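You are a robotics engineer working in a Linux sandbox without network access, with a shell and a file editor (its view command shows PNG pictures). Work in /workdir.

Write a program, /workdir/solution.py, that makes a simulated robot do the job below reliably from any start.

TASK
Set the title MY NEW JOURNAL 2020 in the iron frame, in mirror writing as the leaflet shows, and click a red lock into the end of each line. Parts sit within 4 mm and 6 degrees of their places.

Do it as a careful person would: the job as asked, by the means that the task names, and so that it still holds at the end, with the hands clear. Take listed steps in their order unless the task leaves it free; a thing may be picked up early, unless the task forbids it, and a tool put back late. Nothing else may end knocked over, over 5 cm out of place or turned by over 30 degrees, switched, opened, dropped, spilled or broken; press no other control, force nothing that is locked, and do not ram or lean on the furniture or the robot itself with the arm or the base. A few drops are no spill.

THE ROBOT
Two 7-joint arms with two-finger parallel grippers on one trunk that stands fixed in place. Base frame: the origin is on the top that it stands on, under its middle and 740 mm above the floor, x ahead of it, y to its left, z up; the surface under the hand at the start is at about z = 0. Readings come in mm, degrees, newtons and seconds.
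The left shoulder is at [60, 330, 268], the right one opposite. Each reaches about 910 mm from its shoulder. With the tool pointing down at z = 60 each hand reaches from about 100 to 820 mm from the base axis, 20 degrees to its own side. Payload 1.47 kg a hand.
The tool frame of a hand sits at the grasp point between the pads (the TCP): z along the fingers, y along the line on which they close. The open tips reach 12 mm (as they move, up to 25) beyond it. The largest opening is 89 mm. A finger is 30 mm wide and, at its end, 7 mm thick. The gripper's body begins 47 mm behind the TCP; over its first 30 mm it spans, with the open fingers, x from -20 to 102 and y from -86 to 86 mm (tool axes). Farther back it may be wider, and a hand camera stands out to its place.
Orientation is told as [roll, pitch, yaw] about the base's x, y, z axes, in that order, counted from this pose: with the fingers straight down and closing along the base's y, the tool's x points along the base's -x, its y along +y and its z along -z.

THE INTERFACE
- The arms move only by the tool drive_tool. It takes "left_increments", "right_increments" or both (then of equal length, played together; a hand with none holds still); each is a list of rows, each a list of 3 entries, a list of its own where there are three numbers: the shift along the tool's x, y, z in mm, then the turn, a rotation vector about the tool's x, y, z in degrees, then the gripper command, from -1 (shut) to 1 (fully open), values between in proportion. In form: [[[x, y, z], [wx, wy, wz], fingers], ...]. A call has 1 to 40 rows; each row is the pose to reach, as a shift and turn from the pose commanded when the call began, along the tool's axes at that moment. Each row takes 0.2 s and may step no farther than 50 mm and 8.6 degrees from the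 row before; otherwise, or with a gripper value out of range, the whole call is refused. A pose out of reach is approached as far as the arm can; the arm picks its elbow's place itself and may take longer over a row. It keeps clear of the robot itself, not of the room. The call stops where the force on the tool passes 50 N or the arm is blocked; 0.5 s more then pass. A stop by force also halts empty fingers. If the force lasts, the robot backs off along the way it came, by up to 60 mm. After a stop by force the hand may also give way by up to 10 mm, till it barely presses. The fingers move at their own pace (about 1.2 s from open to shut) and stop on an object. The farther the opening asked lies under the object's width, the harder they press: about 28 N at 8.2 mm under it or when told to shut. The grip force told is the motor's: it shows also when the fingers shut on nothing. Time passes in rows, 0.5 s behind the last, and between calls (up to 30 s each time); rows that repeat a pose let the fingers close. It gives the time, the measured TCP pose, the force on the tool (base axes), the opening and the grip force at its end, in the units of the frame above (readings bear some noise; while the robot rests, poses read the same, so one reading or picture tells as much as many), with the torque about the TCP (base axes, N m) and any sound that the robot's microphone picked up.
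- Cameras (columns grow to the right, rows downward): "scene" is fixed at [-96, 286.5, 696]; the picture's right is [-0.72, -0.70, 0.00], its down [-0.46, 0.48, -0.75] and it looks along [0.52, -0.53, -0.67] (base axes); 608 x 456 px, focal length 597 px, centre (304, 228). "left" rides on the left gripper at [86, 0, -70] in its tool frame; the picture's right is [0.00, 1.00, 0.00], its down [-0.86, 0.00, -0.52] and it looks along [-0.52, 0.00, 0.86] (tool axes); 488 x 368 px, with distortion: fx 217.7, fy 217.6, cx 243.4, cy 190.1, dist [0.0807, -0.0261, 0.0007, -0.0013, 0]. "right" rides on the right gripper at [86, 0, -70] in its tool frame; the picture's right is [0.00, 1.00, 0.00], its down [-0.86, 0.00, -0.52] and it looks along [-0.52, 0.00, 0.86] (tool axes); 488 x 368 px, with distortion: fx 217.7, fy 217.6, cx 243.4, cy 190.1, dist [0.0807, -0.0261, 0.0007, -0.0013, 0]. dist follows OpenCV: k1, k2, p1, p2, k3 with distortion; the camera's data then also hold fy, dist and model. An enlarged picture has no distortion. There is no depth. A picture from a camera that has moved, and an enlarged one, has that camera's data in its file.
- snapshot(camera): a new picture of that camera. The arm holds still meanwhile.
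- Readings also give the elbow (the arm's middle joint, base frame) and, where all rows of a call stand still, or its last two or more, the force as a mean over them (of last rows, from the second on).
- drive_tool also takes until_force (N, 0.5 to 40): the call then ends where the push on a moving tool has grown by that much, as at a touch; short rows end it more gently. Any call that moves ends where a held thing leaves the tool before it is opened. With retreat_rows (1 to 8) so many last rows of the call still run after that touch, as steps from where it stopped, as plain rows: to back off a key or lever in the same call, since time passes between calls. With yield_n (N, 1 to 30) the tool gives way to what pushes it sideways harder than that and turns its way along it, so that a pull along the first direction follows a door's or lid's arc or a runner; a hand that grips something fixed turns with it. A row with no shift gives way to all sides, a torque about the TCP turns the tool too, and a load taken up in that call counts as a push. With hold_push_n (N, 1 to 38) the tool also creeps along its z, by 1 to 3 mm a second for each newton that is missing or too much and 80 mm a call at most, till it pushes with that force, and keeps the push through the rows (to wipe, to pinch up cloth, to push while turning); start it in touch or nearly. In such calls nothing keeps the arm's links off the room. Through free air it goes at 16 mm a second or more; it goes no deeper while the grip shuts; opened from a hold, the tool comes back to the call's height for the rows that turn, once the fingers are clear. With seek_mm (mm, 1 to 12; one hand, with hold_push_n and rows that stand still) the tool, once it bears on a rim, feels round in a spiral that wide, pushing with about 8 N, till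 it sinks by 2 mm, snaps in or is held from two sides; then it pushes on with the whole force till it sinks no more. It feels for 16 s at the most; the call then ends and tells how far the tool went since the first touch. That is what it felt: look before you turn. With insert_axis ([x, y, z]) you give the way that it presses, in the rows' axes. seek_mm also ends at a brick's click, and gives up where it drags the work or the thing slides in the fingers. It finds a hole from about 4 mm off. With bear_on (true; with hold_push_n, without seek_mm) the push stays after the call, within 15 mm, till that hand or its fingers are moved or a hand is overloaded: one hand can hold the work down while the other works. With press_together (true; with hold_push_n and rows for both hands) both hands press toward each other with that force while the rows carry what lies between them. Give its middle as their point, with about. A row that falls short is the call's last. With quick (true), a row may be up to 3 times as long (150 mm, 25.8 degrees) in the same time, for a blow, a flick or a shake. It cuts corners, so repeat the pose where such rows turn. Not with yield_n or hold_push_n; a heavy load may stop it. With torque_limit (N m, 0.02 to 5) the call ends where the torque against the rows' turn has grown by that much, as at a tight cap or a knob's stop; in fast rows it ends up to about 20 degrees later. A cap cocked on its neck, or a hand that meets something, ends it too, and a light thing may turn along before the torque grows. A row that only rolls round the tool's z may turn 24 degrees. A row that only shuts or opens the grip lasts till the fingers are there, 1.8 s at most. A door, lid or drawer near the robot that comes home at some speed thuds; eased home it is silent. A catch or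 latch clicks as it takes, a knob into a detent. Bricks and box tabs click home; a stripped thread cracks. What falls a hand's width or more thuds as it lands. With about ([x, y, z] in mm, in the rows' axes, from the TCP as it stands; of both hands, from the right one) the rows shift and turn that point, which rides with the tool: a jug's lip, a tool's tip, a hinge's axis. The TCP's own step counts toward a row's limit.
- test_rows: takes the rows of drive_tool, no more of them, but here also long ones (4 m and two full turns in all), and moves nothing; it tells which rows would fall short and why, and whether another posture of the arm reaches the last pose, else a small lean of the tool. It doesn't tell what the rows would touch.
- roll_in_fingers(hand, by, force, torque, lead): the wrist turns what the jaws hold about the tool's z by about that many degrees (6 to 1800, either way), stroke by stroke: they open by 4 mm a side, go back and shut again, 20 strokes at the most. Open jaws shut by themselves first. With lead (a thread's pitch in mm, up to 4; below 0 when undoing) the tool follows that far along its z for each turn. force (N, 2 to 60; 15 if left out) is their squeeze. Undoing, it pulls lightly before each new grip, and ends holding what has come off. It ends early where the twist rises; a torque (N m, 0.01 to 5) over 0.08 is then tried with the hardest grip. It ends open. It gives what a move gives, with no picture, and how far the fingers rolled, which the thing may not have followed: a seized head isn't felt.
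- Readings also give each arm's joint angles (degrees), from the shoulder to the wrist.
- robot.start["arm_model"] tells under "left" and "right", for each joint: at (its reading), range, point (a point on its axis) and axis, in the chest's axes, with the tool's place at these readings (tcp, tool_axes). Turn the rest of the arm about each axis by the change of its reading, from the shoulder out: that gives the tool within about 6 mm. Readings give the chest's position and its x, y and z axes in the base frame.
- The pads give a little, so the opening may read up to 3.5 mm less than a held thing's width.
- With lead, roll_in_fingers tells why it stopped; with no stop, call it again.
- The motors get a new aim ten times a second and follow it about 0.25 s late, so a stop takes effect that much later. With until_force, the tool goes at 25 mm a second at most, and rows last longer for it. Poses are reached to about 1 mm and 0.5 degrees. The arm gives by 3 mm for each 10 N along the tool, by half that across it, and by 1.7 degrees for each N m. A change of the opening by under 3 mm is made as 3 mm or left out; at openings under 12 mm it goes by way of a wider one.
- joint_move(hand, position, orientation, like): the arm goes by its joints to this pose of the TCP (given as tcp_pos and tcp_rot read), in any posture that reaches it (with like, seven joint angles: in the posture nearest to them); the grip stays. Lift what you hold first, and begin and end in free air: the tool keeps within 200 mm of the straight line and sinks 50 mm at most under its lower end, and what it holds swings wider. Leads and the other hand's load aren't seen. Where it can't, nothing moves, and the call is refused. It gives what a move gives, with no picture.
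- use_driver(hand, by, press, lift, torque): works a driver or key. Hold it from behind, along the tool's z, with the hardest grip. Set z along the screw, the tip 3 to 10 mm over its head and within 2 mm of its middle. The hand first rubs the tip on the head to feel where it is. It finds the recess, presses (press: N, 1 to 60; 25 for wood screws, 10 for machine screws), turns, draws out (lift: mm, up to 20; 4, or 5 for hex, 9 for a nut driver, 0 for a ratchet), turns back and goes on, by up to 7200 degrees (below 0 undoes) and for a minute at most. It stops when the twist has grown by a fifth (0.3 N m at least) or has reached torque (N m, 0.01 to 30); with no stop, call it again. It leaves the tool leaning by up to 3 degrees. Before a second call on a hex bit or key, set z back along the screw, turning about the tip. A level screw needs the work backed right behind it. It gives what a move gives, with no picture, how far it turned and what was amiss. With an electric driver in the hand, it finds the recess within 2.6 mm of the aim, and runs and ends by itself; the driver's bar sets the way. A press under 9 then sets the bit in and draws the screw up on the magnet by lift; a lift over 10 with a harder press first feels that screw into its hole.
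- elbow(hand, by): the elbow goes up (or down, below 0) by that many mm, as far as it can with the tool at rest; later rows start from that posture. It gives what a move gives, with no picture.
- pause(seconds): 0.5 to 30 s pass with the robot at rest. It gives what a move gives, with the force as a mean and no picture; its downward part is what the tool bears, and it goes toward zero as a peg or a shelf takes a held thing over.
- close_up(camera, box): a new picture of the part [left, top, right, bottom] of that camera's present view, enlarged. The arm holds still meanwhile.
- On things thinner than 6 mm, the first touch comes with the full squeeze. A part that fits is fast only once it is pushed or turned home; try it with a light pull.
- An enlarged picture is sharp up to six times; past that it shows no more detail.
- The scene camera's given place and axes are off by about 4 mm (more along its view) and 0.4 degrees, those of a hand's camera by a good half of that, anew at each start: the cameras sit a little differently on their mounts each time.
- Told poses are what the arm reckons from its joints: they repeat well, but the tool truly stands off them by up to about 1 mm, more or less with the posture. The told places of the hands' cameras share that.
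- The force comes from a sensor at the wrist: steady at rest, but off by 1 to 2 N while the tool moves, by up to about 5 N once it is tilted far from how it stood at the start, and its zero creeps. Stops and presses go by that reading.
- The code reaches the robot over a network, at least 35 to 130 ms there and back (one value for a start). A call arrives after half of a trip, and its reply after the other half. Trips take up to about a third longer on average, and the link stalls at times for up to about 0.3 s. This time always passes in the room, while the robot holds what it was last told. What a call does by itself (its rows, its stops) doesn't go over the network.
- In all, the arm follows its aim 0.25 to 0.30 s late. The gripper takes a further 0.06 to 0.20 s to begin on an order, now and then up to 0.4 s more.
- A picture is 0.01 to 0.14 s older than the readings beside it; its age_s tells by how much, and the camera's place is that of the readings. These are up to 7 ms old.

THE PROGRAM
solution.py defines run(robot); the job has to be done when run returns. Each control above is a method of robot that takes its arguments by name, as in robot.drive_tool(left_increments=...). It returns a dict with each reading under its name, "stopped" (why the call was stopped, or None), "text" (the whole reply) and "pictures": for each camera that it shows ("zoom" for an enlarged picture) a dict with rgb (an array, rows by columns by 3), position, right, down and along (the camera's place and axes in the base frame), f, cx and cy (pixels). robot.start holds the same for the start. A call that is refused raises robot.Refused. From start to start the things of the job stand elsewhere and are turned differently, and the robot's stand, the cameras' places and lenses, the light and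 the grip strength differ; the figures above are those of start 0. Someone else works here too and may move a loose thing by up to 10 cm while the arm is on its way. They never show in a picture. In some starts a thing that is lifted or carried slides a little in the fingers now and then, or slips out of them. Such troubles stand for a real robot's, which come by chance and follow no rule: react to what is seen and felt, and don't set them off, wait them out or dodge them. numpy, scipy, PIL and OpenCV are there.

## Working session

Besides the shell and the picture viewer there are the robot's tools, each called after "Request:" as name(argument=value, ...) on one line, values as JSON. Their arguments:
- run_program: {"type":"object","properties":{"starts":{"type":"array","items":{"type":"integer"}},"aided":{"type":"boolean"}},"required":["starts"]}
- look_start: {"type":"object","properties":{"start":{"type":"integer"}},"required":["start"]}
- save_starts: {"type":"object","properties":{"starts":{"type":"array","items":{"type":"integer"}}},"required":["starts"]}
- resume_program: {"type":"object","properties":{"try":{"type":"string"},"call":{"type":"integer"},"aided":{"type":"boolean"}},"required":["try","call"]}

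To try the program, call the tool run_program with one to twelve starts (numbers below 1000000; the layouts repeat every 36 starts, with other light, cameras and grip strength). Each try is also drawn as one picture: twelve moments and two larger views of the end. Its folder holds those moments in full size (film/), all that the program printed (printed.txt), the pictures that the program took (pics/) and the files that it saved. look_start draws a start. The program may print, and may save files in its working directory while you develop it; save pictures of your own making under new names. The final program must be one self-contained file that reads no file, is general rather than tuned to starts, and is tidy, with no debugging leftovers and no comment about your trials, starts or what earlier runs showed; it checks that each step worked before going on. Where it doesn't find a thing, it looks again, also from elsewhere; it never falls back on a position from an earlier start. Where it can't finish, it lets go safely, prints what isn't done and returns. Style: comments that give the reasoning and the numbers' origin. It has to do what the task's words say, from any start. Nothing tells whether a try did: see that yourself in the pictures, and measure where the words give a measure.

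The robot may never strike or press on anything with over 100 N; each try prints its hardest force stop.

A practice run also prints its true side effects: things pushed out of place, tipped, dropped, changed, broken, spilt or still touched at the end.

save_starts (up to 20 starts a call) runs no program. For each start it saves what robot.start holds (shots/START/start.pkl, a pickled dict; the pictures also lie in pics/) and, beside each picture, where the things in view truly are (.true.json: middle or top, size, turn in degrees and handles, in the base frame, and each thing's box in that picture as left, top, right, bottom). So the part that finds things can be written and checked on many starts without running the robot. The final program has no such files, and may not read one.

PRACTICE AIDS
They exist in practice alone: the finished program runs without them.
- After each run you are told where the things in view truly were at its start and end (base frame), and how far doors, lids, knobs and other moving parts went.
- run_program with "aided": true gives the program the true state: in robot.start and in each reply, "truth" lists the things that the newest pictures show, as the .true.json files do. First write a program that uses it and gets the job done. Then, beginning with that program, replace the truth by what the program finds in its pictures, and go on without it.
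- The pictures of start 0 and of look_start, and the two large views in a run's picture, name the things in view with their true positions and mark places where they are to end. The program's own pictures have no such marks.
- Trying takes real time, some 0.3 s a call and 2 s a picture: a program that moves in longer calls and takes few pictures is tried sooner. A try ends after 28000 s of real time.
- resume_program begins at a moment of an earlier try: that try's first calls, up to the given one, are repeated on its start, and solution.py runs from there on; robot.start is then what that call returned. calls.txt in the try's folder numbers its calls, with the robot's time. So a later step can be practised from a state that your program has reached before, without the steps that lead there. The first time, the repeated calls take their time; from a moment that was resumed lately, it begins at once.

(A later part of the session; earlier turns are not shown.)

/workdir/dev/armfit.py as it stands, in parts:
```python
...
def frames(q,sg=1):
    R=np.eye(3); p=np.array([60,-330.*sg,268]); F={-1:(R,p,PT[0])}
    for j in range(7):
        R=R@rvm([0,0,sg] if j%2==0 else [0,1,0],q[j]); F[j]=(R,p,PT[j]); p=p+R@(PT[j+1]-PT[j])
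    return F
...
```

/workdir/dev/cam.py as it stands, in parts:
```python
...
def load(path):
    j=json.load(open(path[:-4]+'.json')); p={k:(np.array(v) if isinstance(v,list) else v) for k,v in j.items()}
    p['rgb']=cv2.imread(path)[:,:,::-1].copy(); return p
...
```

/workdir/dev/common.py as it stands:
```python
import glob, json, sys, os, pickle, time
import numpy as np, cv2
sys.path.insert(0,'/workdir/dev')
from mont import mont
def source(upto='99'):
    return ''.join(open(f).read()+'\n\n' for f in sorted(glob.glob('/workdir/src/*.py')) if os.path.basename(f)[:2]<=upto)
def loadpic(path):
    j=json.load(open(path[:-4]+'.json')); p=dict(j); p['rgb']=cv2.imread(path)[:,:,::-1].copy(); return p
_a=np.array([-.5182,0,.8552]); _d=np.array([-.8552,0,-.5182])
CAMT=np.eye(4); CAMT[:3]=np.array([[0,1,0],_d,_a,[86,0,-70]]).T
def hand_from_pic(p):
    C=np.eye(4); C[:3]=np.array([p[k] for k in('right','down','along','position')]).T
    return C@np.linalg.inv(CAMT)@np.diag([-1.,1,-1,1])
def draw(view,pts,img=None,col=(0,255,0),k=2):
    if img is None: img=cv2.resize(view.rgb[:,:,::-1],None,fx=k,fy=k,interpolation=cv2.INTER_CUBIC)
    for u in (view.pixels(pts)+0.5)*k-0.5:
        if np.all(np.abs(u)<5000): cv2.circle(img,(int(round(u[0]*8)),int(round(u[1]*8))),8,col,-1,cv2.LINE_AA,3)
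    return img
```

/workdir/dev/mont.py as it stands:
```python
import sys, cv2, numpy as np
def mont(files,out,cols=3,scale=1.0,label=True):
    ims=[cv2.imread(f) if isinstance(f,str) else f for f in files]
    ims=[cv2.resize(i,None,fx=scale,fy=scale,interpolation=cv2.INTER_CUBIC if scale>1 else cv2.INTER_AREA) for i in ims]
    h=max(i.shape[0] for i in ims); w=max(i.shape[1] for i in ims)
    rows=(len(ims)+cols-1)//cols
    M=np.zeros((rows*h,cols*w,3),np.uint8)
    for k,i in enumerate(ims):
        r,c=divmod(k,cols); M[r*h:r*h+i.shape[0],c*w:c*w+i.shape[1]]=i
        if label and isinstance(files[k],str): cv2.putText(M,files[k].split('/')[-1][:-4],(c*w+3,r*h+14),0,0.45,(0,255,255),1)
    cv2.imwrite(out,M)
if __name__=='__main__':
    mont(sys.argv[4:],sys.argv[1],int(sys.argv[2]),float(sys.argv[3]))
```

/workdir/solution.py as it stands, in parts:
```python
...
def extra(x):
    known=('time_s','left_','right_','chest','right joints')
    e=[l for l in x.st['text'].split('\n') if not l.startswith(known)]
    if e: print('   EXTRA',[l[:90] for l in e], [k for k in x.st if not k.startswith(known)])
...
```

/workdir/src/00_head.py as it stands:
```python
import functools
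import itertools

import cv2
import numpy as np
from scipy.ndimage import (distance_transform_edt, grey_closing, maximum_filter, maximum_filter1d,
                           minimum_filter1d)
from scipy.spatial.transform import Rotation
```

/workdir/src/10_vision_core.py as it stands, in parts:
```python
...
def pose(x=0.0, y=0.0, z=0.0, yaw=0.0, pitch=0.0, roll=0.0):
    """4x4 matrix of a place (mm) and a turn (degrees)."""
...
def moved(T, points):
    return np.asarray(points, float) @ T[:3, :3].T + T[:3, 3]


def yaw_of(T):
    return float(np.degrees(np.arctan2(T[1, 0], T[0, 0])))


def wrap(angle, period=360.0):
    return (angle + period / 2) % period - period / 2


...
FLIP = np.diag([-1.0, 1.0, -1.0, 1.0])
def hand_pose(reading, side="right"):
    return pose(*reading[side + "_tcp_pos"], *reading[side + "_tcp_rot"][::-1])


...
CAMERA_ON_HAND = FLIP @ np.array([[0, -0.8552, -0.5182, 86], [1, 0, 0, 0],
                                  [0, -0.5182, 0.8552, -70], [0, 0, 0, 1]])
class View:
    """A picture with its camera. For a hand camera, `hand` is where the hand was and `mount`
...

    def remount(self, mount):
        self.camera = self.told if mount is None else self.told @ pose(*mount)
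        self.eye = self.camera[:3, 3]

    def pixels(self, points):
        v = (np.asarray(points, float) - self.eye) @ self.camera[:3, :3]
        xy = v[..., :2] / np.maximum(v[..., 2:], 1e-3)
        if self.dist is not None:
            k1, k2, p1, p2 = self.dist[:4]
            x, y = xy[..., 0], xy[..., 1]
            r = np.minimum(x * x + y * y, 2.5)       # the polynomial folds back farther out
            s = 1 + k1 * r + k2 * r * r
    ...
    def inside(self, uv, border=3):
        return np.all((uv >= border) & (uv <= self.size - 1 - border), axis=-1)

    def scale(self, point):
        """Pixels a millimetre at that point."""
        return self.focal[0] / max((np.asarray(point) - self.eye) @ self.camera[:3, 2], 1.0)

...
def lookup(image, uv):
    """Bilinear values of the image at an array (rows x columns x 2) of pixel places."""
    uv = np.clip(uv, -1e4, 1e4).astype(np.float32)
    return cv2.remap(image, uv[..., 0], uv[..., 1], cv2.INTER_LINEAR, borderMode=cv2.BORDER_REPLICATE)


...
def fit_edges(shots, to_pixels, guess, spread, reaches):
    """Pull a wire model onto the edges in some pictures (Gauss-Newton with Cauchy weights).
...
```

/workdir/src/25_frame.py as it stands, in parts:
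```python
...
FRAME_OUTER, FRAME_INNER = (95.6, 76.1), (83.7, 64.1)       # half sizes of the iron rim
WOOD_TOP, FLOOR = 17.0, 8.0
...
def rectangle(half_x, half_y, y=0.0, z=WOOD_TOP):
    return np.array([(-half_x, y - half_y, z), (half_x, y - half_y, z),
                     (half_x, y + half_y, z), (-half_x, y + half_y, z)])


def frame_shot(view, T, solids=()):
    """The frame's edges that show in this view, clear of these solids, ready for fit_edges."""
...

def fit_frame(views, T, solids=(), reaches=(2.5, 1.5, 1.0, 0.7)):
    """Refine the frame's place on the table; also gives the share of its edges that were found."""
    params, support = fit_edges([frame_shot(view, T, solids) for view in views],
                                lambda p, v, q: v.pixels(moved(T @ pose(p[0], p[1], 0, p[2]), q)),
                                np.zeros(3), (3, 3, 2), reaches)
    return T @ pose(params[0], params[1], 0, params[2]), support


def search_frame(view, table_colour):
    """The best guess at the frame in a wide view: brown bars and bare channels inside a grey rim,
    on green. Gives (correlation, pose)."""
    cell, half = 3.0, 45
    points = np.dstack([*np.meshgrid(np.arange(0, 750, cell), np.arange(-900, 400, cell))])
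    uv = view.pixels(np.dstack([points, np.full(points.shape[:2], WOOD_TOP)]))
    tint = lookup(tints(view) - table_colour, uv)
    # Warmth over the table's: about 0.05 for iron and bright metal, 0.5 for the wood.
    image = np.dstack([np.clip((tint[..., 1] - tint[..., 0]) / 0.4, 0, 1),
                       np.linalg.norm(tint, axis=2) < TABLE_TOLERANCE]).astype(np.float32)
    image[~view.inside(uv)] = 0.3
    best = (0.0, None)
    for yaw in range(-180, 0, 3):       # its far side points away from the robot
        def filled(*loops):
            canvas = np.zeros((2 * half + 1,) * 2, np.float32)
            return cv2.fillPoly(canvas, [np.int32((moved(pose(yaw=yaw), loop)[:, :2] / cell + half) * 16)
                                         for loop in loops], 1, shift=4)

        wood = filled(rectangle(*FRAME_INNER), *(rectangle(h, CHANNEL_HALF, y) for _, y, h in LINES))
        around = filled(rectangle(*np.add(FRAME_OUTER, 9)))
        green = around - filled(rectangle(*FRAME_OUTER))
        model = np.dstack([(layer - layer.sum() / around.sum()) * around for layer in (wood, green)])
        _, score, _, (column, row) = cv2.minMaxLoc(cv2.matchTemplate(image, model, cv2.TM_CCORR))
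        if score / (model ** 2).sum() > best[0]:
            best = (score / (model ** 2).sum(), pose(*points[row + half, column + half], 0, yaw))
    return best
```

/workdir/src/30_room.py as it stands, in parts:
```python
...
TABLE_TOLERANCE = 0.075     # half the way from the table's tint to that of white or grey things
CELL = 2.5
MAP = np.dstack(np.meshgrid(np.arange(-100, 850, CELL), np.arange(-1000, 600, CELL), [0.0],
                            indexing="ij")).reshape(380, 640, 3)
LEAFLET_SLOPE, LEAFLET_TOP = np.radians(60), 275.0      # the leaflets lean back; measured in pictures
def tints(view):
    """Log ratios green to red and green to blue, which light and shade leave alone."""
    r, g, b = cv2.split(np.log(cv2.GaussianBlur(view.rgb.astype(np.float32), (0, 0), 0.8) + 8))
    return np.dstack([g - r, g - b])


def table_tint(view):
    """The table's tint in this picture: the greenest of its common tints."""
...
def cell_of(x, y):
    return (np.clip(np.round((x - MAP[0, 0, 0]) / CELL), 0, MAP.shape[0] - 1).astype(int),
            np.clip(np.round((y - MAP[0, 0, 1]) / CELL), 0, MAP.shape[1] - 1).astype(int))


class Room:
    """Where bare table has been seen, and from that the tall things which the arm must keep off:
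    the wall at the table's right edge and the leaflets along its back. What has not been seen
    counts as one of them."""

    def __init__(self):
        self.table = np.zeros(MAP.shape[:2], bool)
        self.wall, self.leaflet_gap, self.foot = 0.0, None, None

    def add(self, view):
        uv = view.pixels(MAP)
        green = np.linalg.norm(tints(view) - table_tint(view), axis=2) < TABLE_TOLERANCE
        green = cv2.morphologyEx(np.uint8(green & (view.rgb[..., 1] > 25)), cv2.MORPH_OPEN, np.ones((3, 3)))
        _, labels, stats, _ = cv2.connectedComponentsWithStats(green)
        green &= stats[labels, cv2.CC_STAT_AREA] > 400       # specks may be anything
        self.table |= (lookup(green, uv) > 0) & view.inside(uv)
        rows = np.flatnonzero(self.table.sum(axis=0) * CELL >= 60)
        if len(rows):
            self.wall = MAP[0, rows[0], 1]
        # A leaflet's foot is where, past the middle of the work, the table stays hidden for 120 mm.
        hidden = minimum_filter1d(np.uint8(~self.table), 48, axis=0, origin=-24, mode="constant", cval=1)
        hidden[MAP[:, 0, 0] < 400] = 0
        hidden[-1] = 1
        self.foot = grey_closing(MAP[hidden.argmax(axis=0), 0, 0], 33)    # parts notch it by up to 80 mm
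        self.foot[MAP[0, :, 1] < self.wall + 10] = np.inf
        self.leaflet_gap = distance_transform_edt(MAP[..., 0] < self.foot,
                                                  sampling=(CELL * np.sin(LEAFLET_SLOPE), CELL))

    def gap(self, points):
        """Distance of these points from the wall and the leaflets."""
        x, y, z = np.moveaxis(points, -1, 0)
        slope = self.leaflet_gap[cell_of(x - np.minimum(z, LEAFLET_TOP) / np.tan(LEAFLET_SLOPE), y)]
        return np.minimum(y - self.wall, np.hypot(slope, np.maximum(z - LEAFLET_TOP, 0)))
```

```bash
cd /workdir; cat > src/40_arm.py <<'E'
# ---------------------------------------------------------------- the arm's shape and postures

# The right arm with all joints at zero, from its shoulder: robot.start["arm_model"] turned back
# to zero. The joints turn about z, y, z, y, z, y, z. The left arm is its mirror image.
SHOULDER = np.array([60.0, -330.0, 268.0])
PIVOTS = np.array([(0, 0, 0), (0, 0, 0), (0, 0, 293), (52.5, 0, 293), (-25, 0, 635.5), (-25, 0, 635.5),
                   (-101, 0, 732.5)])
HAND_AT_ZERO = pose(-101, 0, 882.4, roll=180)
JOINT_RANGE = np.array([(-175, -116, -175, -3, -175, -95, -175), (175, 118, 175, 181, 175, 178, 175)])
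MIRROR = {"right": np.eye(4), "left": np.diag([1.0, -1.0, 1.0, 1.0])}

# Capsules (end, end, radius) round the links behind joints 1 to 6, laid over pictures of the arm.
LINKS = ([((0, -8, 0), (0, 30, 0), 48)],
         [((0, 82, 0), (0, 82, 115), 48), ((0, 82, 112), (0, 0, 112), 46)],
         [((0, 0, 110), (0, 0, 210), 45), ((0, 0, 210), (12, 30, 280), 44), ((12, 30, 280), (52, 25, 293), 45)],
         [((52, 25, 293), (52, -70, 293), 46), ((52, -70, 293), (-25, -65, 360), 45),
          ((-25, -65, 360), (-25, 0, 360), 44)],
         [((-25, 0, 360), (-25, 0, 480), 43), ((-25, 0, 480), (-25, -62, 570), 32),
          ((-25, -62, 570), (-25, -58, 635), 38)],
         [((-25, -20, 635), (-25, 5, 635), 45), ((-25, 0, 635), (-101, 0, 640), 42),
          ((-50, 0, 660), (-101, 0, 690), 39), ((-101, 0, 640), (-101, 0, 720), 39)])
ELBOW_PLAY = (0, 8, 15, 15, 10, 4)      # extra room for each link, since the arm shifts its elbow itself
TIP, FINGER_HALF = 25.8, 15.5           # how far the tips reach past the TCP on a block; half their width
FULL_OPENING = 89.0


def spheres(capsules):
    """Rows of x, y, z and radius that fill these capsules."""
    return np.array([(*point, radius) for a, b, radius in capsules
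                     for point in np.linspace(a, b, int(np.linalg.norm(np.subtract(a, b)) / radius / 1.1) + 2)])


LINK_SPHERES = [spheres(link) for link in LINKS]


@functools.cache
def gripper_spheres(opening):
    """The gripper in the hand's axes: cable box, camera on its stalk and flange, and on each side
    the body, the linkage, the finger and its thin end."""
    capsules = [((40, 0, 98), (40, 0, 106), 20), ((-80, 0, 95), (-35, 0, 120), 14), ((0, 0, 140), (0, 0, 175), 37)]
    for s in (-1, 1):
        y = opening / 2
        capsules += [((-92, s * 6, 82), (-92, s * 6, 86), 21), ((0, s * 28, 68), (0, s * 24, 125), 28),
                     ((0, s * 38, 160), (0, s * 38, 170), 15), ((0, s * (y + 10), 28), (0, s * (y + 33), 52), 18),
                     ((0, s * (y + 33), 52), (0, s * 40, 85), 18),
                     ((-12.5, s * (y + 3.75), -22), (12.5, s * (y + 3.75), -22), 4)]
        capsules += [((x, s * (y + 7), -10), (x, s * (y + 7), 18), 7.5) for x in (-9, 0, 9)]
    return spheres(capsules)


def turns(axis, degrees):
    return Rotation.from_rotvec(np.outer(degrees, np.eye(3)[axis]), degrees=True).as_matrix()


def link_poses(postures):
    """For n postures, where the six links and the hand of the right arm are: 7 x n x 4 x 4."""
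    postures = np.atleast_2d(postures)
    T, step, poses = pose(*SHOULDER), np.tile(np.eye(4), (len(postures), 1, 1)), []
    for joint, pivot in enumerate(PIVOTS):
        step[:, :3, :3] = turns(2 - joint % 2, postures[:, joint])
        step[:, :3, 3] = pivot - step[:, :3, :3] @ pivot
        T = T @ step
        poses.append(T)
    return np.array(poses[:6] + [T @ HAND_AT_ZERO])


def hand_at(posture):
    return link_poses(posture)[6, 0]


def arm_spheres(postures, hand):
    """For each link and for the hand (given as its own spheres), n x m x 4 spheres in the room."""
    return [np.dstack([np.einsum("nij,mj->nmi", T[:, :3, :3], ball[:, :3]) + T[:, None, :3, 3],
                       np.tile(ball[:, 3], (len(T), 1))])
            for T, ball in zip(link_poses(postures), LINK_SPHERES + [hand])]


def postures_for(T):
    """The right arm's postures that put the hand at T, for every other degree of the last joint.
    With that joint given, the wrist's place is known, hence the elbow's bend; and the elbow
    lies where the forearm stands square to the sixth axis."""
    upper, fore = PIVOTS[3], PIVOTS[4] - PIVOTS[3]
    a, b = np.linalg.norm(upper), np.linalg.norm(fore)
    reach = T[:3, 3] - SHOULDER
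    flat = 180 - yaw_of(T) + np.degrees(np.arctan2(reach[1], reach[0]))     # the arm lies in one plane
    q7 = np.tile(wrap(flat + np.arange(0, 360, 2.0)), 2)
    wrist_axes = T[:3, :3] @ HAND_AT_ZERO[:3, :3] @ turns(2, -q7)
    v = reach - wrist_axes @ (HAND_AT_ZERO[:3, 3] - PIVOTS[5])
    length = np.linalg.norm(v, axis=1)
    u, sixth = v / length[:, None], wrist_axes[:, :, 1]
    with np.errstate(invalid="ignore", divide="ignore"):
        q4 = (np.arctan2(upper[0], upper[2]) - np.arctan2(fore[0], fore[2])
              + np.arccos((length ** 2 - a * a - b * b) / (2 * a * b)))
        delta = np.arctan2(upper[0] + fore[0] * np.cos(q4) + fore[2] * np.sin(q4),
                           upper[2] - fore[0] * np.sin(q4) + fore[2] * np.cos(q4))
        slant = np.sum(sixth * u, axis=1)
        swivel = np.arccos(-slant / np.sqrt(1 - slant ** 2) / np.tan(q4 - delta)) * np.repeat([1, -1], 180)
        first = (sixth - slant[:, None] * u) / np.sqrt(1 - slant ** 2)[:, None]
    m = np.cos(swivel)[:, None] * first + np.sin(swivel)[:, None] * np.cross(u, first)
    ok = np.isfinite(m).all(axis=1)
    if not ok.any():
        return np.zeros((0, 7))
    q4, q7 = np.degrees(q4[ok]), q7[ok]
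    R = np.stack([m, np.cross(u, m), u], axis=2)[ok] @ turns(1, -np.degrees(delta[ok]))
    W = (R @ turns(1, q4)).transpose(0, 2, 1) @ wrist_axes[ok]
    q1, q2, q3, q5, q6 = np.degrees([np.arctan2(R[:, 1, 2], R[:, 0, 2]), np.arccos(np.clip(R[:, 2, 2], -1, 1)),
                                     np.arctan2(R[:, 2, 1], -R[:, 2, 0]), np.arctan2(-W[:, 0, 1], W[:, 1, 1]),
                                     np.arctan2(-W[:, 2, 0], W[:, 2, 2])])
    postures = np.vstack([np.c_[q1, q2, q3, q4, q5, q6, q7], np.c_[wrap(q1 + 180), -q2, wrap(q3 + 180), q4, q5, q6, q7]])
    return postures[np.all((postures > JOINT_RANGE[0] + 3) & (postures < JOINT_RANGE[1] - 3), axis=1)]


def strain(postures):
    """How far postures are from the plain one (all in one upright plane, no joint near its stop)."""
    slack = np.minimum(postures - JOINT_RANGE[0], JOINT_RANGE[1] - postures)
    return (np.abs(postures[..., 2]) + np.abs(postures[..., 4])) / 2 + 6 * np.maximum(14 - slack, 0).sum(axis=-1)


def nearest_posture(T, like):
    """The posture for T that the arm gets to from `like` with the least motion, or None."""
    postures = postures_for(T)
    return postures[np.linalg.norm(postures - like, axis=1).argmin()] if len(postures) else None
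E
cat > dev/t_ik.py <<'E'
import sys; sys.path.insert(0,'/workdir/dev')
from common import *
exec(source('40'))
np.set_printoptions(suppress=True,precision=1,linewidth=170)
print([len(s) for s in LINK_SPHERES],len(gripper_spheres(40)))
for s in range(0,18,3):
    d=pickle.load(open(f'/workdir/shots/{s}/start.pkl','rb'))
    for side in('right','left'):
        q=np.array(d[side+'_joint angles']); M=MIRROR[side]; T=M@hand_at(q)@M; H=hand_pose(d,side)
        t=time.time(); P=postures_for(M@H@M); t=time.time()-t
        err=max(np.abs(link_poses(P)[6]-M@H@M).max(),0)
        print(s,side,(T-H)[:3,3],np.abs((T-H)[:3,:3]).max().round(4),len(P),'%.1e'%err,nearest_posture(M@H@M,q)-q,P[strain(P).argmin()],'%.3f'%t)
a=postures_for(pose(310,-330,82,90)); a=a[strain(a).argmin()]; b=postures_for(pose(600,-700,82,90)); b=b[strain(b).argmin()]
print(a,b,link_poses(np.linspace(a,b,9))[6,:,2,3])
for p in ((104,-208),(146,-470),(200,-330),(240,-330)):
  for yaw in (0,90,180,270):
    P=postures_for(pose(*p,36,yaw)); print(p,yaw,len(P),P[strain(P).argmin()] if len(P) else None)
E
python3 dev/t_ik.py
```

```text
[2, 7, 9, 10, 12, 11] 79
0 right [ 0.3 -0.1  0.1] 0.0007 250 7.4e-13 [ 0.  -0.1 -0.   0.1  0.   0.  -0. ] [-44.3 -32.7  30.  126.9  15.8  82.5 159.5] 0.002
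0 left [-0.5  0.  -0.7] 0.0014 122 6.0e-13 [-3.3  0.1  3.5 -0.1 -0.5  0.   0.4] [  37.6    6.8    0.   106.5   -0.    66.7 -142.4] 0.001
3 right [-0.2  0.2 -0.4] 0.0012 246 5.7e-13 [ 1.6  0.3 -1.1 -0.  -0.7 -0.2  0.8] [-21.6 -28.7  -0.1 128.8   0.   79.8 158.4] 0.006
3 left [-0.1 -0.1  0.1] 0.001 141 9.1e-13 [ 4.6 -0.  -4.9  0.   0.4 -0.  -0.3] [  49.     5.     0.5   96.5    0.    78.3 -130.5] 0.001
6 right [-0.  -0.2 -0.3] 0.0007 271 5.7e-13 [-0.5 -0.2  0.4 -0.1  0.3  0.1 -0.3] [-36.1 -33.8  20.9 131.7  11.7  80.3 159.4] 0.001
6 left [ 0.  -0.1  0.4] 0.001 115 9.1e-13 [  9.8  -0.1 -10.6   0.1   1.1  -0.1  -0.8] [  37.5    5.9   -0.    90.2    0.    83.9 -142.4] 0.001
9 right [ 0.2  0.3 -0.2] 0.001 186 5.7e-13 [-0.5 -0.3  0.3  0.   0.3  0.  -0.3] [-55.  -17.7  40.  119.5  11.5  74.5 160.4] 0.001
9 left [ 0.1  0.5 -0. ] 0.0011 112 9.7e-13 [-2.8  0.3  3.5 -0.1 -1.   0.1  0.6] [  36.7   13.    -0.3   85.1   -0.    81.9 -143.5] 0.001
12 right [-0.6 -0.1 -0.2] 0.0013 254 5.5e-13 [-1.8 -0.   1.4  0.   0.9 -0.1 -0.9] [-88.6 -36.9  -0.1 138.3   0.   78.5  91.3] 0.002
12 left [ 0.3  0.3 -0.6] 0.0007 119 8.5e-13 [ 1.2 -0.1 -1.3 -0.1  0.3  0.  -0.2] [  40.5   10.6    0.    84.5   -0.    85.  -139.5] 0.001
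15 right [-0.1 -0.2  0.2] 0.0015 177 6.3e-13 [-0.2 -0.   0.2 -0.   0.1  0.1  0. ] [-19.4 -15.6   0.  118.6   0.   77.  160.6] 0.001
15 left [-0.  -0.3 -0.5] 0.001 117 5.1e-13 [ 2.5 -0.1 -3.2  0.1  1.1 -0.1 -0.7] [  46.8   19.8   -0.    82.7    0.    77.5 -133.1] 0.001
[  0.  -29.8   0.  171.2   0.   38.6  90. ] [-34.4  45.1   0.   75.6  -0.   59.2  55.6] [ 82.  107.1 124.9 135.1 137.8 133.3 122.  104.6  82. ]
(104, -208) 0 149 [116.3 -14.6 -35.4 168.3 159.9 -25.1 100.2]
(104, -208) 90 149 [116.3 -14.6 -35.4 168.3 159.9 -25.1  10.2]
(104, -208) 180 136 [  24.1  -14.6   35.4  168.3 -159.9  -25.1 -139.8]
(104, -208) 270 133 [  24.1  -14.6   35.4  168.3 -159.9  -25.1  130.2]
(146, -470) 0 166 [ 29.6 -28.  -68.9 166.7 130.  -34.8   7.6]
(146, -470) 90 150 [-146.4  -28.    68.9  166.7 -130.   -34.8  145.6]
(146, -470) 180 150 [-146.4  -28.    68.9  166.7 -130.   -34.8   55.6]
(146, -470) 270 166 [-146.4  -28.    68.9  166.7 -130.   -34.8  -34.4]
(200, -330) 0 176 [ 49.2 -12.7 -39.5 166.2 160.7 -24.9  28. ]
(200, -330) 90 158 [ 49.2 -12.7 -39.5 166.2 160.7 -24.9 -62. ]
(200, -330) 180 176 [ -49.2  -12.7   39.5  166.2 -160.7  -24.9  152. ]
(200, -330) 270 158 [ -49.2  -12.7   39.5  166.2 -160.7  -24.9   62. ]
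(240, -330) 0 168 [ -97.6  -43.4   77.2  166.7 -115.1  -47.7  -80. ]
(240, -330) 90 154 [ 97.6 -43.4 -77.2 166.7 115.1 -47.7 -10. ]
(240, -330) 180 168 [ -97.6  -43.4   77.2  166.7 -115.1  -47.7  100. ]
(240, -330) 270 154 [ -97.6  -43.4   77.2  166.7 -115.1  -47.7   10. ]
```

```bash
cd /workdir; ls runs/009_start5/pics/*.png | head -50; python3 dev/mont.py v/a.png 4 0.8 runs/009_start5/pics/0{08,26,30,37}_zoom.png shots/{5,7,11,14}/pics/000_scene.png shots/{5,7,11,14}/pics/000_left.png
```

```text
runs/009_start5/pics/000_left.png
runs/009_start5/pics/000_right.png
runs/009_start5/pics/000_scene.png
runs/009_start5/pics/008_zoom.png
runs/009_start5/pics/010_zoom.png
runs/009_start5/pics/014_zoom.png
runs/009_start5/pics/017_zoom.png
runs/009_start5/pics/021_zoom.png
runs/009_start5/pics/026_zoom.png
runs/009_start5/pics/030_zoom.png
runs/009_start5/pics/033_zoom.png
runs/009_start5/pics/037_zoom.png
runs/009_start5/pics/044_zoom.png
```

View /workdir/v/a.png

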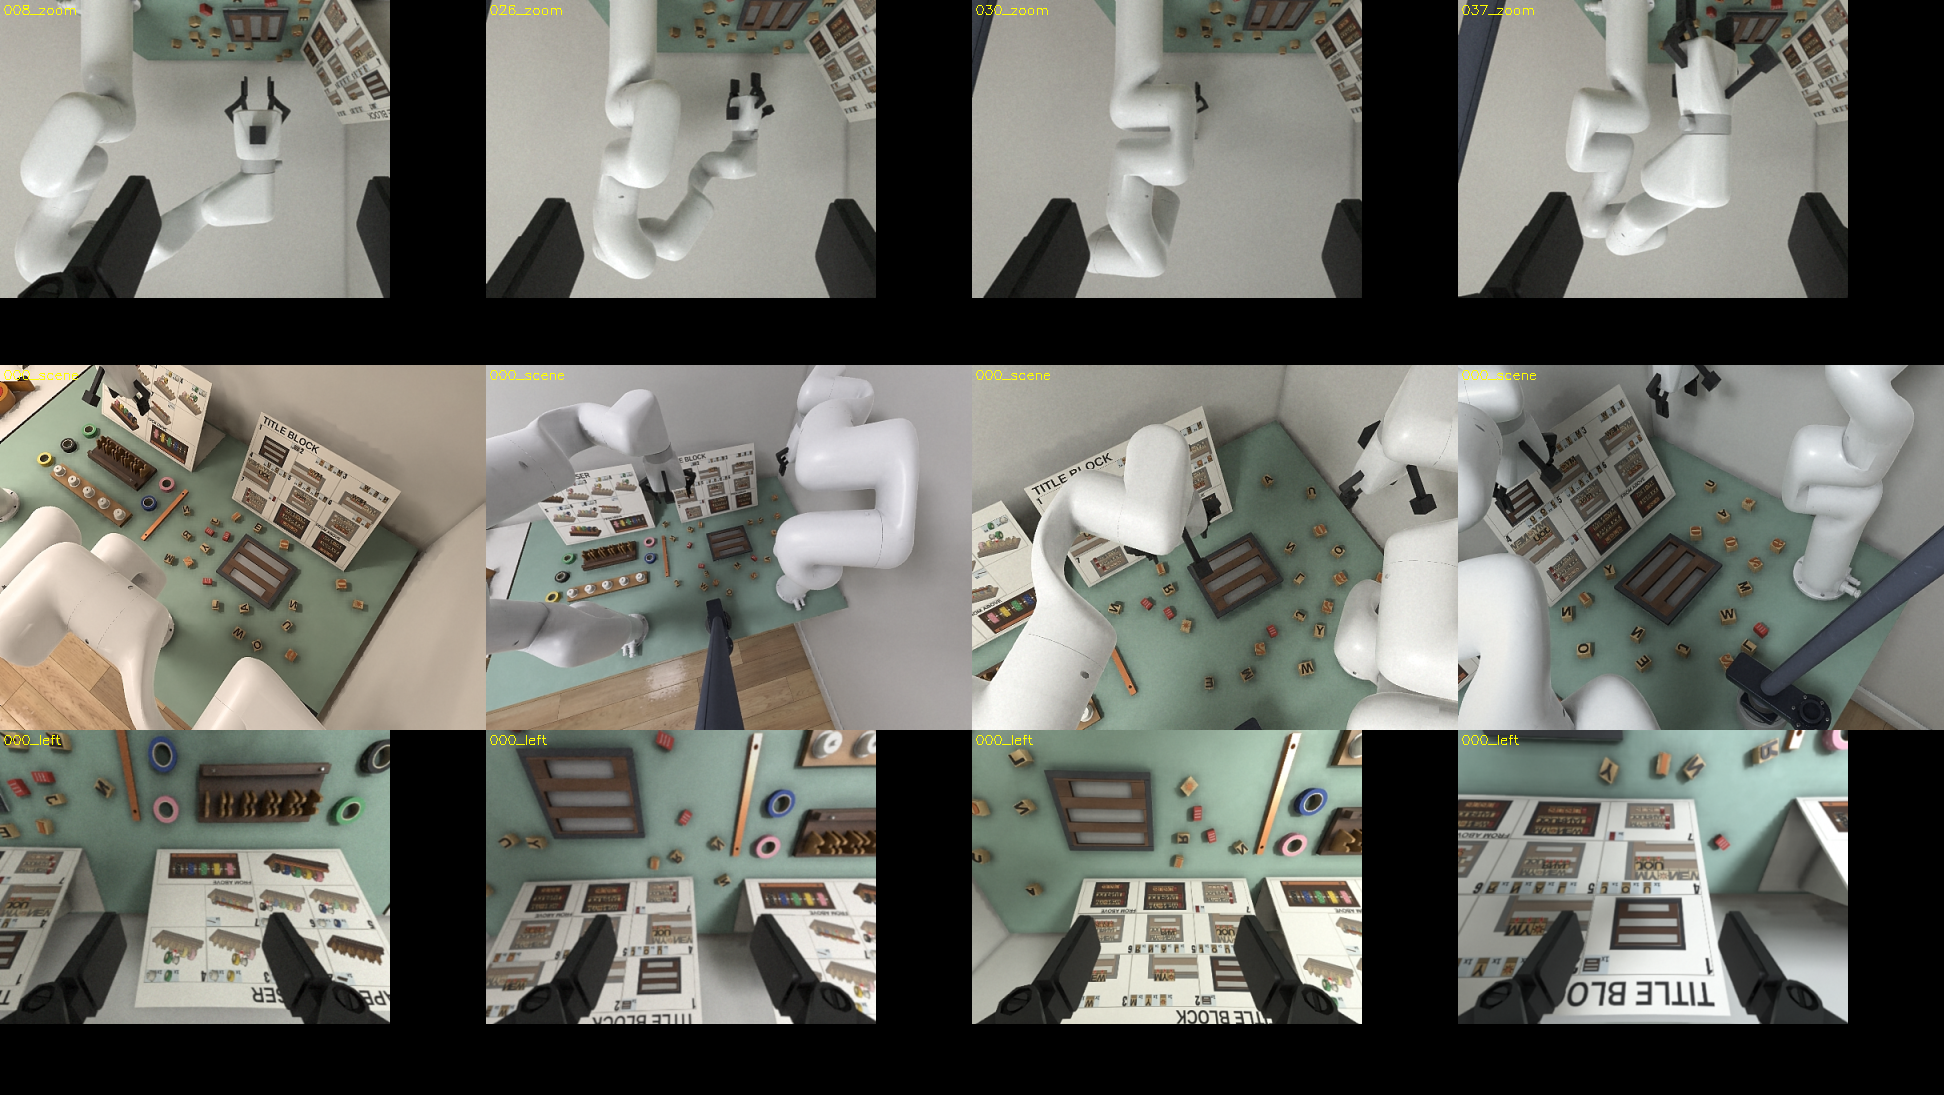

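```bash
cd /workdir; python3 - <<'E'
s=open('src/30_room.py').read()
i=s.index('class Room:')
s=s[:i]+'''class Room:
    """Where bare table has been seen, and from that the tall things which the arm must keep off:
    the walls at the table's right and far edges and the leaflets along its back. What has not
    been seen counts as one of them."""

    def __init__(self):
        self.table = np.zeros(MAP.shape[:2], bool)
        self.wall = self.back = self.foot = self.leaflet_gap = None

    def add(self, view, doubt):
        """Enter what this view shows; `doubt` is how many pixels its camera's told place may be off."""
        uv = view.pixels(MAP)
        green = np.linalg.norm(tints(view) - table_tint(view), axis=2) < TABLE_TOLERANCE
        green = cv2.morphologyEx(np.uint8(green & (view.rgb[..., 1] > 25)), cv2.MORPH_OPEN, np.ones((3, 3)))
        _, labels, stats, _ = cv2.connectedComponentsWithStats(green)
        green &= stats[labels, cv2.CC_STAT_AREA] > 400       # specks may be anything
        green = cv2.erode(green, np.ones((2 * doubt + 1,) * 2))
        self.table |= (lookup(green, uv) > 0) & view.inside(uv)
        rows, columns = (np.flatnonzero(self.table.sum(axis=k) * CELL >= 40) for k in (0, 1))
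        if not len(rows) or not len(columns):
            return
        # A leaflet's foot is where, past the middle of the work, the table stays hidden for 120 mm.
        hidden = minimum_filter1d(np.uint8(~self.table), 48, axis=0, origin=-24, mode="constant", cval=1)
        hidden[MAP[:, 0, 0] < 400] = 0
        hidden[-1] = 1
        self.foot = grey_closing(MAP[hidden.argmax(axis=0), 0, 0], 33)    # parts notch it by up to 80 mm
        self.wall = MAP[0, rows[0], 1]
        # Where only leaflets show along the back, the wall is at least their own depth behind them.
        self.back = max(MAP[columns[-1], 0, 0], np.median(self.foot[rows]) + 140)
        self.foot[MAP[0, :, 1] < self.wall + 10] = np.inf
        self.leaflet_gap = distance_transform_edt(MAP[..., 0] < self.foot,
                                                  sampling=(CELL * np.sin(LEAFLET_SLOPE), CELL))

    def gap(self, points):
        """Distance of these points from the walls and the leaflets."""
        x, y, z = np.moveaxis(points, -1, 0)
        slope = self.leaflet_gap[cell_of(x - np.minimum(z, LEAFLET_TOP) / np.tan(LEAFLET_SLOPE), y)]
        return np.min([y - self.wall, self.back - x, np.hypot(slope, np.maximum(z - LEAFLET_TOP, 0))], axis=0)
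'''
open('src/30_room.py','w').write(s)
E
cat > src/45_routes.py <<'E'
# ---------------------------------------------------------------- keeping clear

# The robot's own stand as boxes (pose, half sizes): the pole, its foot and its bracket.
STAND = [(pose(z=400), (16, 16, 400)), (pose(z=50), (48, 48, 50)), (pose(-19, 0, 110), (92, 27, 13))]
PEDESTAL = spheres([((60, -330, 20), (60, -330, 268), 48), ((60, -330, -10), (60, -330, -9), 68)])
TYPE_TOP = FLOOR + KINDS["M"].height    # nothing loose on the table stands higher than set type


def box_gap(balls, boxes):
    """Least distance of each set of spheres (n x m x 4) from these boxes."""
    gap = np.full(len(balls), np.inf)
    for T, half in boxes:
        out = np.abs((balls[..., :3] - T[:3, 3]) @ T[:3, :3]) - half
        distance = np.linalg.norm(np.maximum(out, 0), axis=-1) + np.minimum(out.max(axis=-1), 0)
        gap = np.minimum(gap, (distance - balls[..., 3]).min(axis=-1))
    return gap


def ball_gap(balls, others):
    """Least distance of each set of spheres from other spheres (one set for all, or one each)."""
    a, b = balls[..., :3], others[..., :3]
    square = (a * a).sum(-1)[..., None] + (b * b).sum(-1)[..., None, :] - 2 * a @ np.swapaxes(b, -1, -2)
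    return (np.sqrt(np.maximum(square, 0)) - balls[..., 3:] - others[..., None, :, 3]).min(axis=(1, 2))


class Planner:
    """Finds postures and joint routes for one arm that keep off the room, the stand, the other arm
    and the arm itself. The left arm is worked out as a right one in the mirrored room."""

    def __init__(self, room, side):
        self.room, self.mirror = room, MIRROR[side]
        self.other_arm = PEDESTAL * [1, -1, 1, 1]
        self.random = np.random.default_rng(0)

    def note_other_arm(self, posture):
        balls = np.hstack(arm_spheres(posture, gripper_spheres(FULL_OPENING)))[0]
        self.other_arm = np.vstack([PEDESTAL, balls]) * [1, -1, 1, 1]

    def gap(self, postures, hand, floor):
        """The room to spare in each posture, with these spheres as the hand and above this height."""
        links = arm_spheres(postures, hand)
        outer = np.hstack(links[4:])
        itself = ball_gap(outer[:, 3:], np.hstack([np.tile(PEDESTAL, (len(outer), 1, 1)), *links[:2]]))
        balls = np.hstack([link + [0, 0, 0, play] for link, play in zip(links, ELBOW_PLAY + (0,))])
        room = self.room.gap(balls[..., :3] * self.mirror.diagonal()[:3])
        return np.min([(np.minimum(room, balls[..., 2] - floor) - balls[..., 3]).min(axis=1), itself - 5,
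                       box_gap(balls, STAND) - 3, ball_gap(balls, self.other_arm) - 20], axis=0)

    def postures(self, T, like):
        """Some unlike postures for the hand at T, the plainest and nearest to `like` first."""
        postures, chosen = postures_for(self.mirror @ T @ self.mirror), []
        for posture in postures[np.argsort(strain(postures) + np.linalg.norm(postures - like, axis=1) / 10)]:
            if all(np.abs(posture - other).max() > 22 for other in chosen):
                chosen.append(posture)
        return np.reshape(chosen[:14], (-1, 7))

    def stops(self, start, goal):
        """Postures to go by: over both ends, and at several heights and reaches between them."""
        stops, ends = [], link_poses([start, goal])[6]
        for like, T in zip((start, goal), ends):
            inward = np.array([330, -300]) - T[:2, 3]       # towards the open middle of the work
            inward *= 60 / max(np.linalg.norm(inward), 60)
            stops += [nearest_posture(pose(*(k * inward), z) @ T, like) for k in (0, 1) for z in (50, 150)]
        for share in (0.25, 0.5, 0.75):
            like = start + share * (goal - start)
            T, height = hand_at(like), ends[0, 2, 3] + share * (ends[1, 2, 3] - ends[0, 2, 3])
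            stops += [nearest_posture(pose(z=height + z - T[2, 3]) @ T, like) for z in (3, 40, 150)]
            bearing = np.arctan2(*(T[:2, 3] - SHOULDER[:2])[::-1])
            for z, bearing in ((height + 3, bearing), (height + 150, bearing), (330, 0.0)):
                x, y = SHOULDER[:2] + 300 * np.array([np.cos(bearing), np.sin(bearing)])
                plain = postures_for(pose(x, y, z, 180 + np.degrees(bearing) - np.clip(like[6], -150, 150)))
                stops += list(plain[np.argsort(strain(plain))[:1]])
        return [stop for stop in stops if stop is not None]

    def route(self, start, goal, hand, low=False, barred=()):
        """The postures to go through by straight joint moves, or None. It is the shortest way in a
        graph of stops whose legs are checked only when needed. With `low`, height costs extra."""
        stops = self.stops(start, goal)
        for _ in range(4):
            nodes = np.array([start, goal] + stops)
            gaps = self.gap(nodes, hand, TYPE_TOP)
            keep = (gaps > 6) | (np.arange(len(nodes)) < 2)
            nodes, gaps = nodes[keep], gaps[keep]
            cost = np.linalg.norm((nodes[:, None] - nodes) * [1, 1, 1, 1, 0.6, 0.6, 0.3], axis=2) + 12
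            for leg in barred:
                a, b = (np.abs(nodes - end).max(axis=1) < 12 for end in leg)
                cost[np.ix_(a, b)] = np.inf
            checked = np.zeros(cost.shape, bool)
            for _ in range(150):
                _, before = dijkstra(cost, indices=0, return_predecessors=True)
                path = [1]
                while path[0] > 0:
                    path.insert(0, before[path[0]])
                if path[0] < 0:
                    break
                fresh = [(a, b) for a, b in zip(path, path[1:]) if not checked[a, b]]
                if not fresh:
                    return list(nodes[path[1:]])
                a, b = fresh[0]
                checked[a, b] = True
                cost[a, b] += self.leg_toll(nodes[a], nodes[b], gaps[a], gaps[b], hand, low)
            # No way among these: scatter more stops along the straight line between the ends.
            scatter = start + self.random.random((40, 1)) * (goal - start) + self.random.normal(0, 22, (40, 7))
            stops += list(np.clip(scatter, JOINT_RANGE[0] + 6, JOINT_RANGE[1] - 6))
        return None

    def leg_toll(self, start, end, start_gap, end_gap, hand, low):
        """The extra cost of a straight joint move; infinite where it comes too near something."""
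        postures = np.linspace(start, end, int(np.abs((end - start) * [1, 1, 1, 1, 0.6, 0.6, 0.3]).max() / 2) + 3)
        path = link_poses(postures)[6, :, :3, 3]
        # The ends may lie close to things; the margin grows to 14 mm within 90 mm of them.
        need = np.minimum(14, np.minimum(min(start_gap, 5) + np.linalg.norm(path - path[0], axis=1) / 10,
                                         min(end_gap, 5) + np.linalg.norm(path - path[-1], axis=1) / 10) - 2)
        # joint_move wants the tool within 200 mm of the straight line, and 50 mm of its lower end.
        astray = np.linalg.norm(path - np.linspace(path[0], path[-1], len(path)), axis=1).max()
        if astray > 150 or path[:, 2].min() < path[[0, -1], 2].min() - 30:
            return np.inf
        if np.any(self.gap(postures, hand, TYPE_TOP - 12) < need) or np.any(self.gap(postures, hand, TYPE_TOP) < np.minimum(need, 3)):
            return np.inf
        return low * max(path[:, 2].max() - 100, 0)
E
sed -i 's/^from scipy.spatial.transform/from scipy.sparse.csgraph import dijkstra\nfrom scipy.spatial.transform/' src/00_head.py
```

```text
(no output)
```

```bash
cd /workdir; python3 - <<'E'
s=open('src/45_routes.py').read()
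s=s.replace('''        """The room to spare in each posture, with these spheres as the hand and above this height."""
''','''        """The room to spare in each posture, with these spheres as the hand; none below `floor`."""
''')
s=s.replace('''        room = self.room.gap(balls[..., :3] * self.mirror.diagonal()[:3])
        return np.min([(np.minimum(room, balls[..., 2] - floor) - balls[..., 3]).min(axis=1), itself - 5,
                       box_gap(balls, STAND) - 3, ball_gap(balls, self.other_arm) - 20], axis=0)
''','''        room = self.room.gap(balls[..., :3] * self.mirror.diagonal()[:3]) - balls[..., 3]
        gap = np.min([room.min(axis=1), itself - 5, box_gap(balls, STAND) - 3,
                      ball_gap(balls, self.other_arm) - 20], axis=0)
        return np.where((balls[..., 2] - balls[..., 3]).min(axis=1) < floor, -np.inf, gap)
''')
s=s.replace('''        if np.any(self.gap(postures, hand, TYPE_TOP - 12) < need) or np.any(self.gap(postures, hand, TYPE_TOP) < np.minimum(need, 3)):
''','''        if np.any(self.gap(postures, hand, TRAVEL_FLOOR) < need):
''')
s=s.replace("gaps = self.gap(nodes, hand, TYPE_TOP)","gaps = self.gap(nodes, hand, TRAVEL_FLOOR)")
s=s.replace("TYPE_TOP = FLOOR + KINDS[\"M\"].height    # nothing loose on the table stands higher than set type",
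"TRAVEL_FLOOR = FLOOR + KINDS[\"M\"].height + 5    # no loose thing stands higher than the set type")
open('src/45_routes.py','w').write(s)

s=open('src/10_vision_core.py').read()
s=s.replace('''    def remount(self, mount):
        self.camera = self.told if mount is None else self.told @ pose(*mount)
        self.eye = self.camera[:3, 3]
''','''    def remount(self, mount):
        self.camera = self.told if mount is None else self.told @ pose(*mount)
        self.eye = self.camera[:3, 3]
        return self

    def from_hand(self, hand):
        """The same camera as an enlarged picture has it, without distortion, for a hand there."""
        view = copy.copy(self)
        view.told, view.dist = hand @ CAMERA_ON_HAND, None
        return view.remount(None)
''')
open('src/10_vision_core.py','w').write(s)

s=open('src/25_frame.py').read()
i=s.index('def fit_frame'); j=s.index('def search_frame')
s=s[:i]+'''def fit_frame(view, T, solids=(), tilt=0.0, reaches=(3, 2, 1.4, 1, 0.7)):
    """Refine the frame's pose; also gives the share of its edges that were found. With `tilt`
    (degrees) it may leave the table's plane, which takes up the camera's own errors."""
    params, support = fit_edges([frame_shot(view, T, solids)],
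                                lambda p, v, q: v.pixels(moved(T @ pose(*p), q)), np.zeros(6),
                                np.maximum((3, 3, 3 * tilt, 2, tilt, tilt), 1e-3), reaches)
    return T @ pose(*params), support


def fit_mount(views, frames):
    """How the camera sits on the hand, and where the frame is, such that the poses that the frame
    had in these views agree. The mount is expected within 2.5 mm and 0.25 degrees, as described."""
    points = np.vstack([rectangle(*FRAME_OUTER), rectangle(40, 40)])
    seen = [view.pixels(moved(T, points)) for view, T in zip(views, frames)]

    def misses(p):
        world = moved(pose(p[0], p[1], 0, p[2]), points)
        return np.concatenate([p[3:] / [2.5, 2.5, 3.5, 0.25, 0.25, 0.25]]
                              + [(view.remount(p[3:]).pixels(world) - uv).ravel() / view.scale(world.mean(axis=0))
                                 for view, uv in zip(views, seen)])

    p = least_squares(misses, [*frames[0][:2, 3], yaw_of(frames[0]), *np.zeros(6)], loss="soft_l1").x
    return p[3:], pose(p[0], p[1], 0, p[2])


'''+s[j:]
open('src/25_frame.py','w').write(s)
E
cat > src/00_head.py <<'E'
import copy
import functools
import itertools

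import cv2
import numpy as np
from scipy.ndimage import (distance_transform_edt, grey_closing, maximum_filter, maximum_filter1d,
                           minimum_filter1d)
from scipy.optimize import least_squares
from scipy.sparse.csgraph import dijkstra
from scipy.spatial.transform import Rotation

E
cat > src/50_motion.py <<'E'
# ---------------------------------------------------------------- moving

class Trouble(Exception):
    """A step did not work; the message says what was seen or felt."""


class NoWay(Trouble):
    """The arm cannot get there; it stands in free air and has touched nothing."""


class Slipped(Trouble):
    """The held part has left the fingers."""


def turn_between(a, b):
    """Rotation vector (degrees, in a's axes) from pose a to pose b."""
    return Rotation.from_matrix(a[:3, :3].T @ b[:3, :3]).as_rotvec(degrees=True)


class Arm:
    """One arm: its latest readings, the pose it was last told, and its moves and pictures."""

    def __init__(self, robot, side, room):
        self.robot, self.side, self.reading = robot, side, robot.start
        self.planner = Planner(room, side)
        self.lens = View(robot.start["pictures"][side])
        self.aim, self.opening = self.measured, FULL_OPENING
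        self.load = None        # spheres round the held part, in the hand's axes
        self.mount = None
        self.settled = True

    measured = property(lambda self: hand_pose(self.reading, self.side))
    joints = property(lambda self: np.array(self.reading[self.side + "_joint angles"]))
    force = property(lambda self: np.array(self.reading[self.side + "_force"]))
    width = property(lambda self: self.reading[self.side + "_gripper_width"])

    def shape(self):
        """Spheres round the gripper as it is now, and round what it holds."""
        gripper = gripper_spheres(round(self.width))
        return gripper if self.load is None else np.vstack([gripper, self.load])

    def call(self, control, **arguments):
        self.reading = control(**arguments)
        self.settled = control == self.robot.pause
        if self.load is not None and (self.width < 12 or "left the" in (self.reading["stopped"] or "")):
            self.load, self.aim = None, self.measured
            raise Slipped("the part slipped out of the fingers")

    def settle(self):
        if not self.settled:
            self.call(self.robot.pause, seconds=0.5)

    def drive(self, goal, step=25.0, touch=None):
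        """Go straight to the goal in rows of `step` mm. With `touch` (N) the move ends at such a
        push, and the answer says whether it did; any other stop is a trouble."""
        start = self.aim
        shift, turn = moved(np.linalg.inv(start), goal[:3, 3]), turn_between(start, goal)
        rows = int(np.clip(np.ceil(max(np.linalg.norm(shift) / step, np.linalg.norm(turn) / 5)), 1, 40))
        flip, fingers = FLIP.diagonal()[:3], 2 * self.opening / FULL_OPENING - 1
        arguments = {self.side + "_increments": [[list(shift * flip * k / rows), list(turn * flip * k / rows), fingers]
                                                 for k in range(1, rows + 1)]}
        self.call(self.robot.drive_tool, **arguments, **({"until_force": touch} if touch else {}))
        self.aim, why = goal, self.reading["stopped"]
        if not why:
            return False
        if not touch or "changed by" not in why:
            self.aim = self.measured
            raise Trouble(why)
        # After a touch the robot's aim stays on the rows' line, as far along as the tool has come.
        share = moved(np.linalg.inv(start), self.measured[:3, 3]) @ shift / max(shift @ shift, 1e-6)
        self.aim = start @ pose(*shift * share)
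        self.aim[:3, :3] = start[:3, :3] @ Rotation.from_rotvec(turn * np.clip(share, 0, 1), degrees=True).as_matrix()
        return True

    def shift(self, offset, **how):
        return self.drive(pose(*offset) @ self.aim, **how)

    def fingers(self, opening):
        if opening != self.opening:
            self.opening = opening
            self.drive(self.aim)

    def travel(self, goal):
        """Go to this posture by a route that the planner has checked, leg by leg."""
        barred, mirror = [], self.planner.mirror
        for _ in range(6):
            for posture in self.planner.route(self.joints, goal, self.shape(), self.load is not None, barred) or ():
                leg, T = (self.joints, posture), mirror @ hand_at(posture) @ mirror
                try:
                    self.call(self.robot.joint_move, hand=self.side, position=list(T[:3, 3]), like=list(posture),
                              orientation=list(Rotation.from_matrix(T[:3, :3]).as_euler("xyz", degrees=True)))
                except self.robot.Refused:
                    barred.append(leg)
                    break
                self.aim = self.measured
                if self.reading["stopped"]:
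                    raise Trouble(self.reading["stopped"])
                if np.abs(link_poses([self.joints, posture]) @ [*PIVOTS[3], 1] @ np.eye(4)[:, :3]
                          - link_poses(posture) @ [*PIVOTS[3], 1] @ np.eye(4)[:, :3])[2].max() > 25:
                    barred.append(leg)      # the elbow is not where the plan had it
                    break
                self.aim = T
            else:
                if np.abs(self.aim - mirror @ hand_at(goal) @ mirror).max() < 0.01:
                    return
                break
        raise NoWay("no clear route")

    def go(self, T):
        """Travel to this pose of the hand in the best posture that is clear."""
        postures = self.planner.postures(T, self.joints)
        if len(postures):
            for posture in postures[self.planner.gap(postures, self.shape(), TRAVEL_FLOOR) > 4][:3]:
                with contextlib.suppress(NoWay):
                    return self.travel(posture)
        raise NoWay("no clear posture")

    def look(self, point=None, radius=None):
        """A picture at rest: the whole view, or one enlarged to `radius` mm about the point."""
        self.settle()
        if point is None:
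            pictures = self.robot.snapshot(camera=self.side)["pictures"]
        else:
            view = self.lens.from_hand(self.measured)
            half = view.size / 2 * min(radius * view.scale(point) / (view.size[1] / 2), 1)
            middle = np.clip(view.pixels(point), half, view.size - half)
            pictures = self.robot.close_up(camera=self.side, box=[*(middle - half), *(middle + half)])["pictures"]
        return View(pictures.get("zoom") or pictures[self.side], self.mount)
E
sed -i 's/^import copy/import contextlib\nimport copy/' src/00_head.py; grep -n "stopped in row" -r runs/*/printed.txt | cut -c1-420 | sed 's/.*stop stopped/stopped/' | sort | uniq | head; ls runs/009_start5/pics/*.json; grep -c snapshot runs/009_start5/calls.txt
```

```text
runs/013_start4/printed.txt:7:   EXTRA ['stopped in row 13 (right hand): the force on the tool changed by as much as was asked; the'] ['stopped', 'text', 'stopped in row 13 (right hand)', 'pictures']
stopped in row 1 (right hand): the force on the tool passed its limit at 50 N (the readings are from after the stop); the commanded pose is now the measured one []
stopped in row 1 (right hand): the force on the tool passed its limit at 62 N (the readings are from after the stop); the commanded pose is now the measured one []
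stopped in row 1 (right hand): the force on the tool passed its limit at 65 N (the readings are from after the stop); the commanded pose is now the measured one []
stopped in row 13 (right hand): the force on the tool changed by as much as was asked; the commanded pose now lies on the row's line, as far along as the tool got {}
stopped in row 2 (right hand): the force on the tool passed its limit at 50 N (the readings are from after the stop); the commanded pose is now the measured one []
stopped in row 20 (right hand): the force on the tool changed by as much as was asked; the commanded pose now lies on the row's line, as far along as the tool got []
stopped in row 21 (right hand): the force on the tool changed by as much as was asked; the commanded pose now lies on the row's line, as far along as the tool got []
stopped in row 28 (right hand): the force on the tool changed by as much as was asked; the commanded pose now lies on the row's line, as far along as the tool got []
stopped in row 29 (right hand): the force on the tool changed by as much as was asked; the commanded pose now lies on the row's line, as far along as the tool got []
runs/009_start5/pics/000_left.json
runs/009_start5/pics/000_right.json
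runs/009_start5/pics/000_scene.json
runs/009_start5/pics/008_zoom.json
runs/009_start5/pics/010_zoom.json
runs/009_start5/pics/014_zoom.json
runs/009_start5/pics/017_zoom.json
runs/009_start5/pics/021_zoom.json
runs/009_start5/pics/026_zoom.json
runs/009_start5/pics/030_zoom.json
runs/009_start5/pics/033_zoom.json
runs/009_start5/pics/037_zoom.json
runs/009_start5/pics/044_zoom.json
0
```

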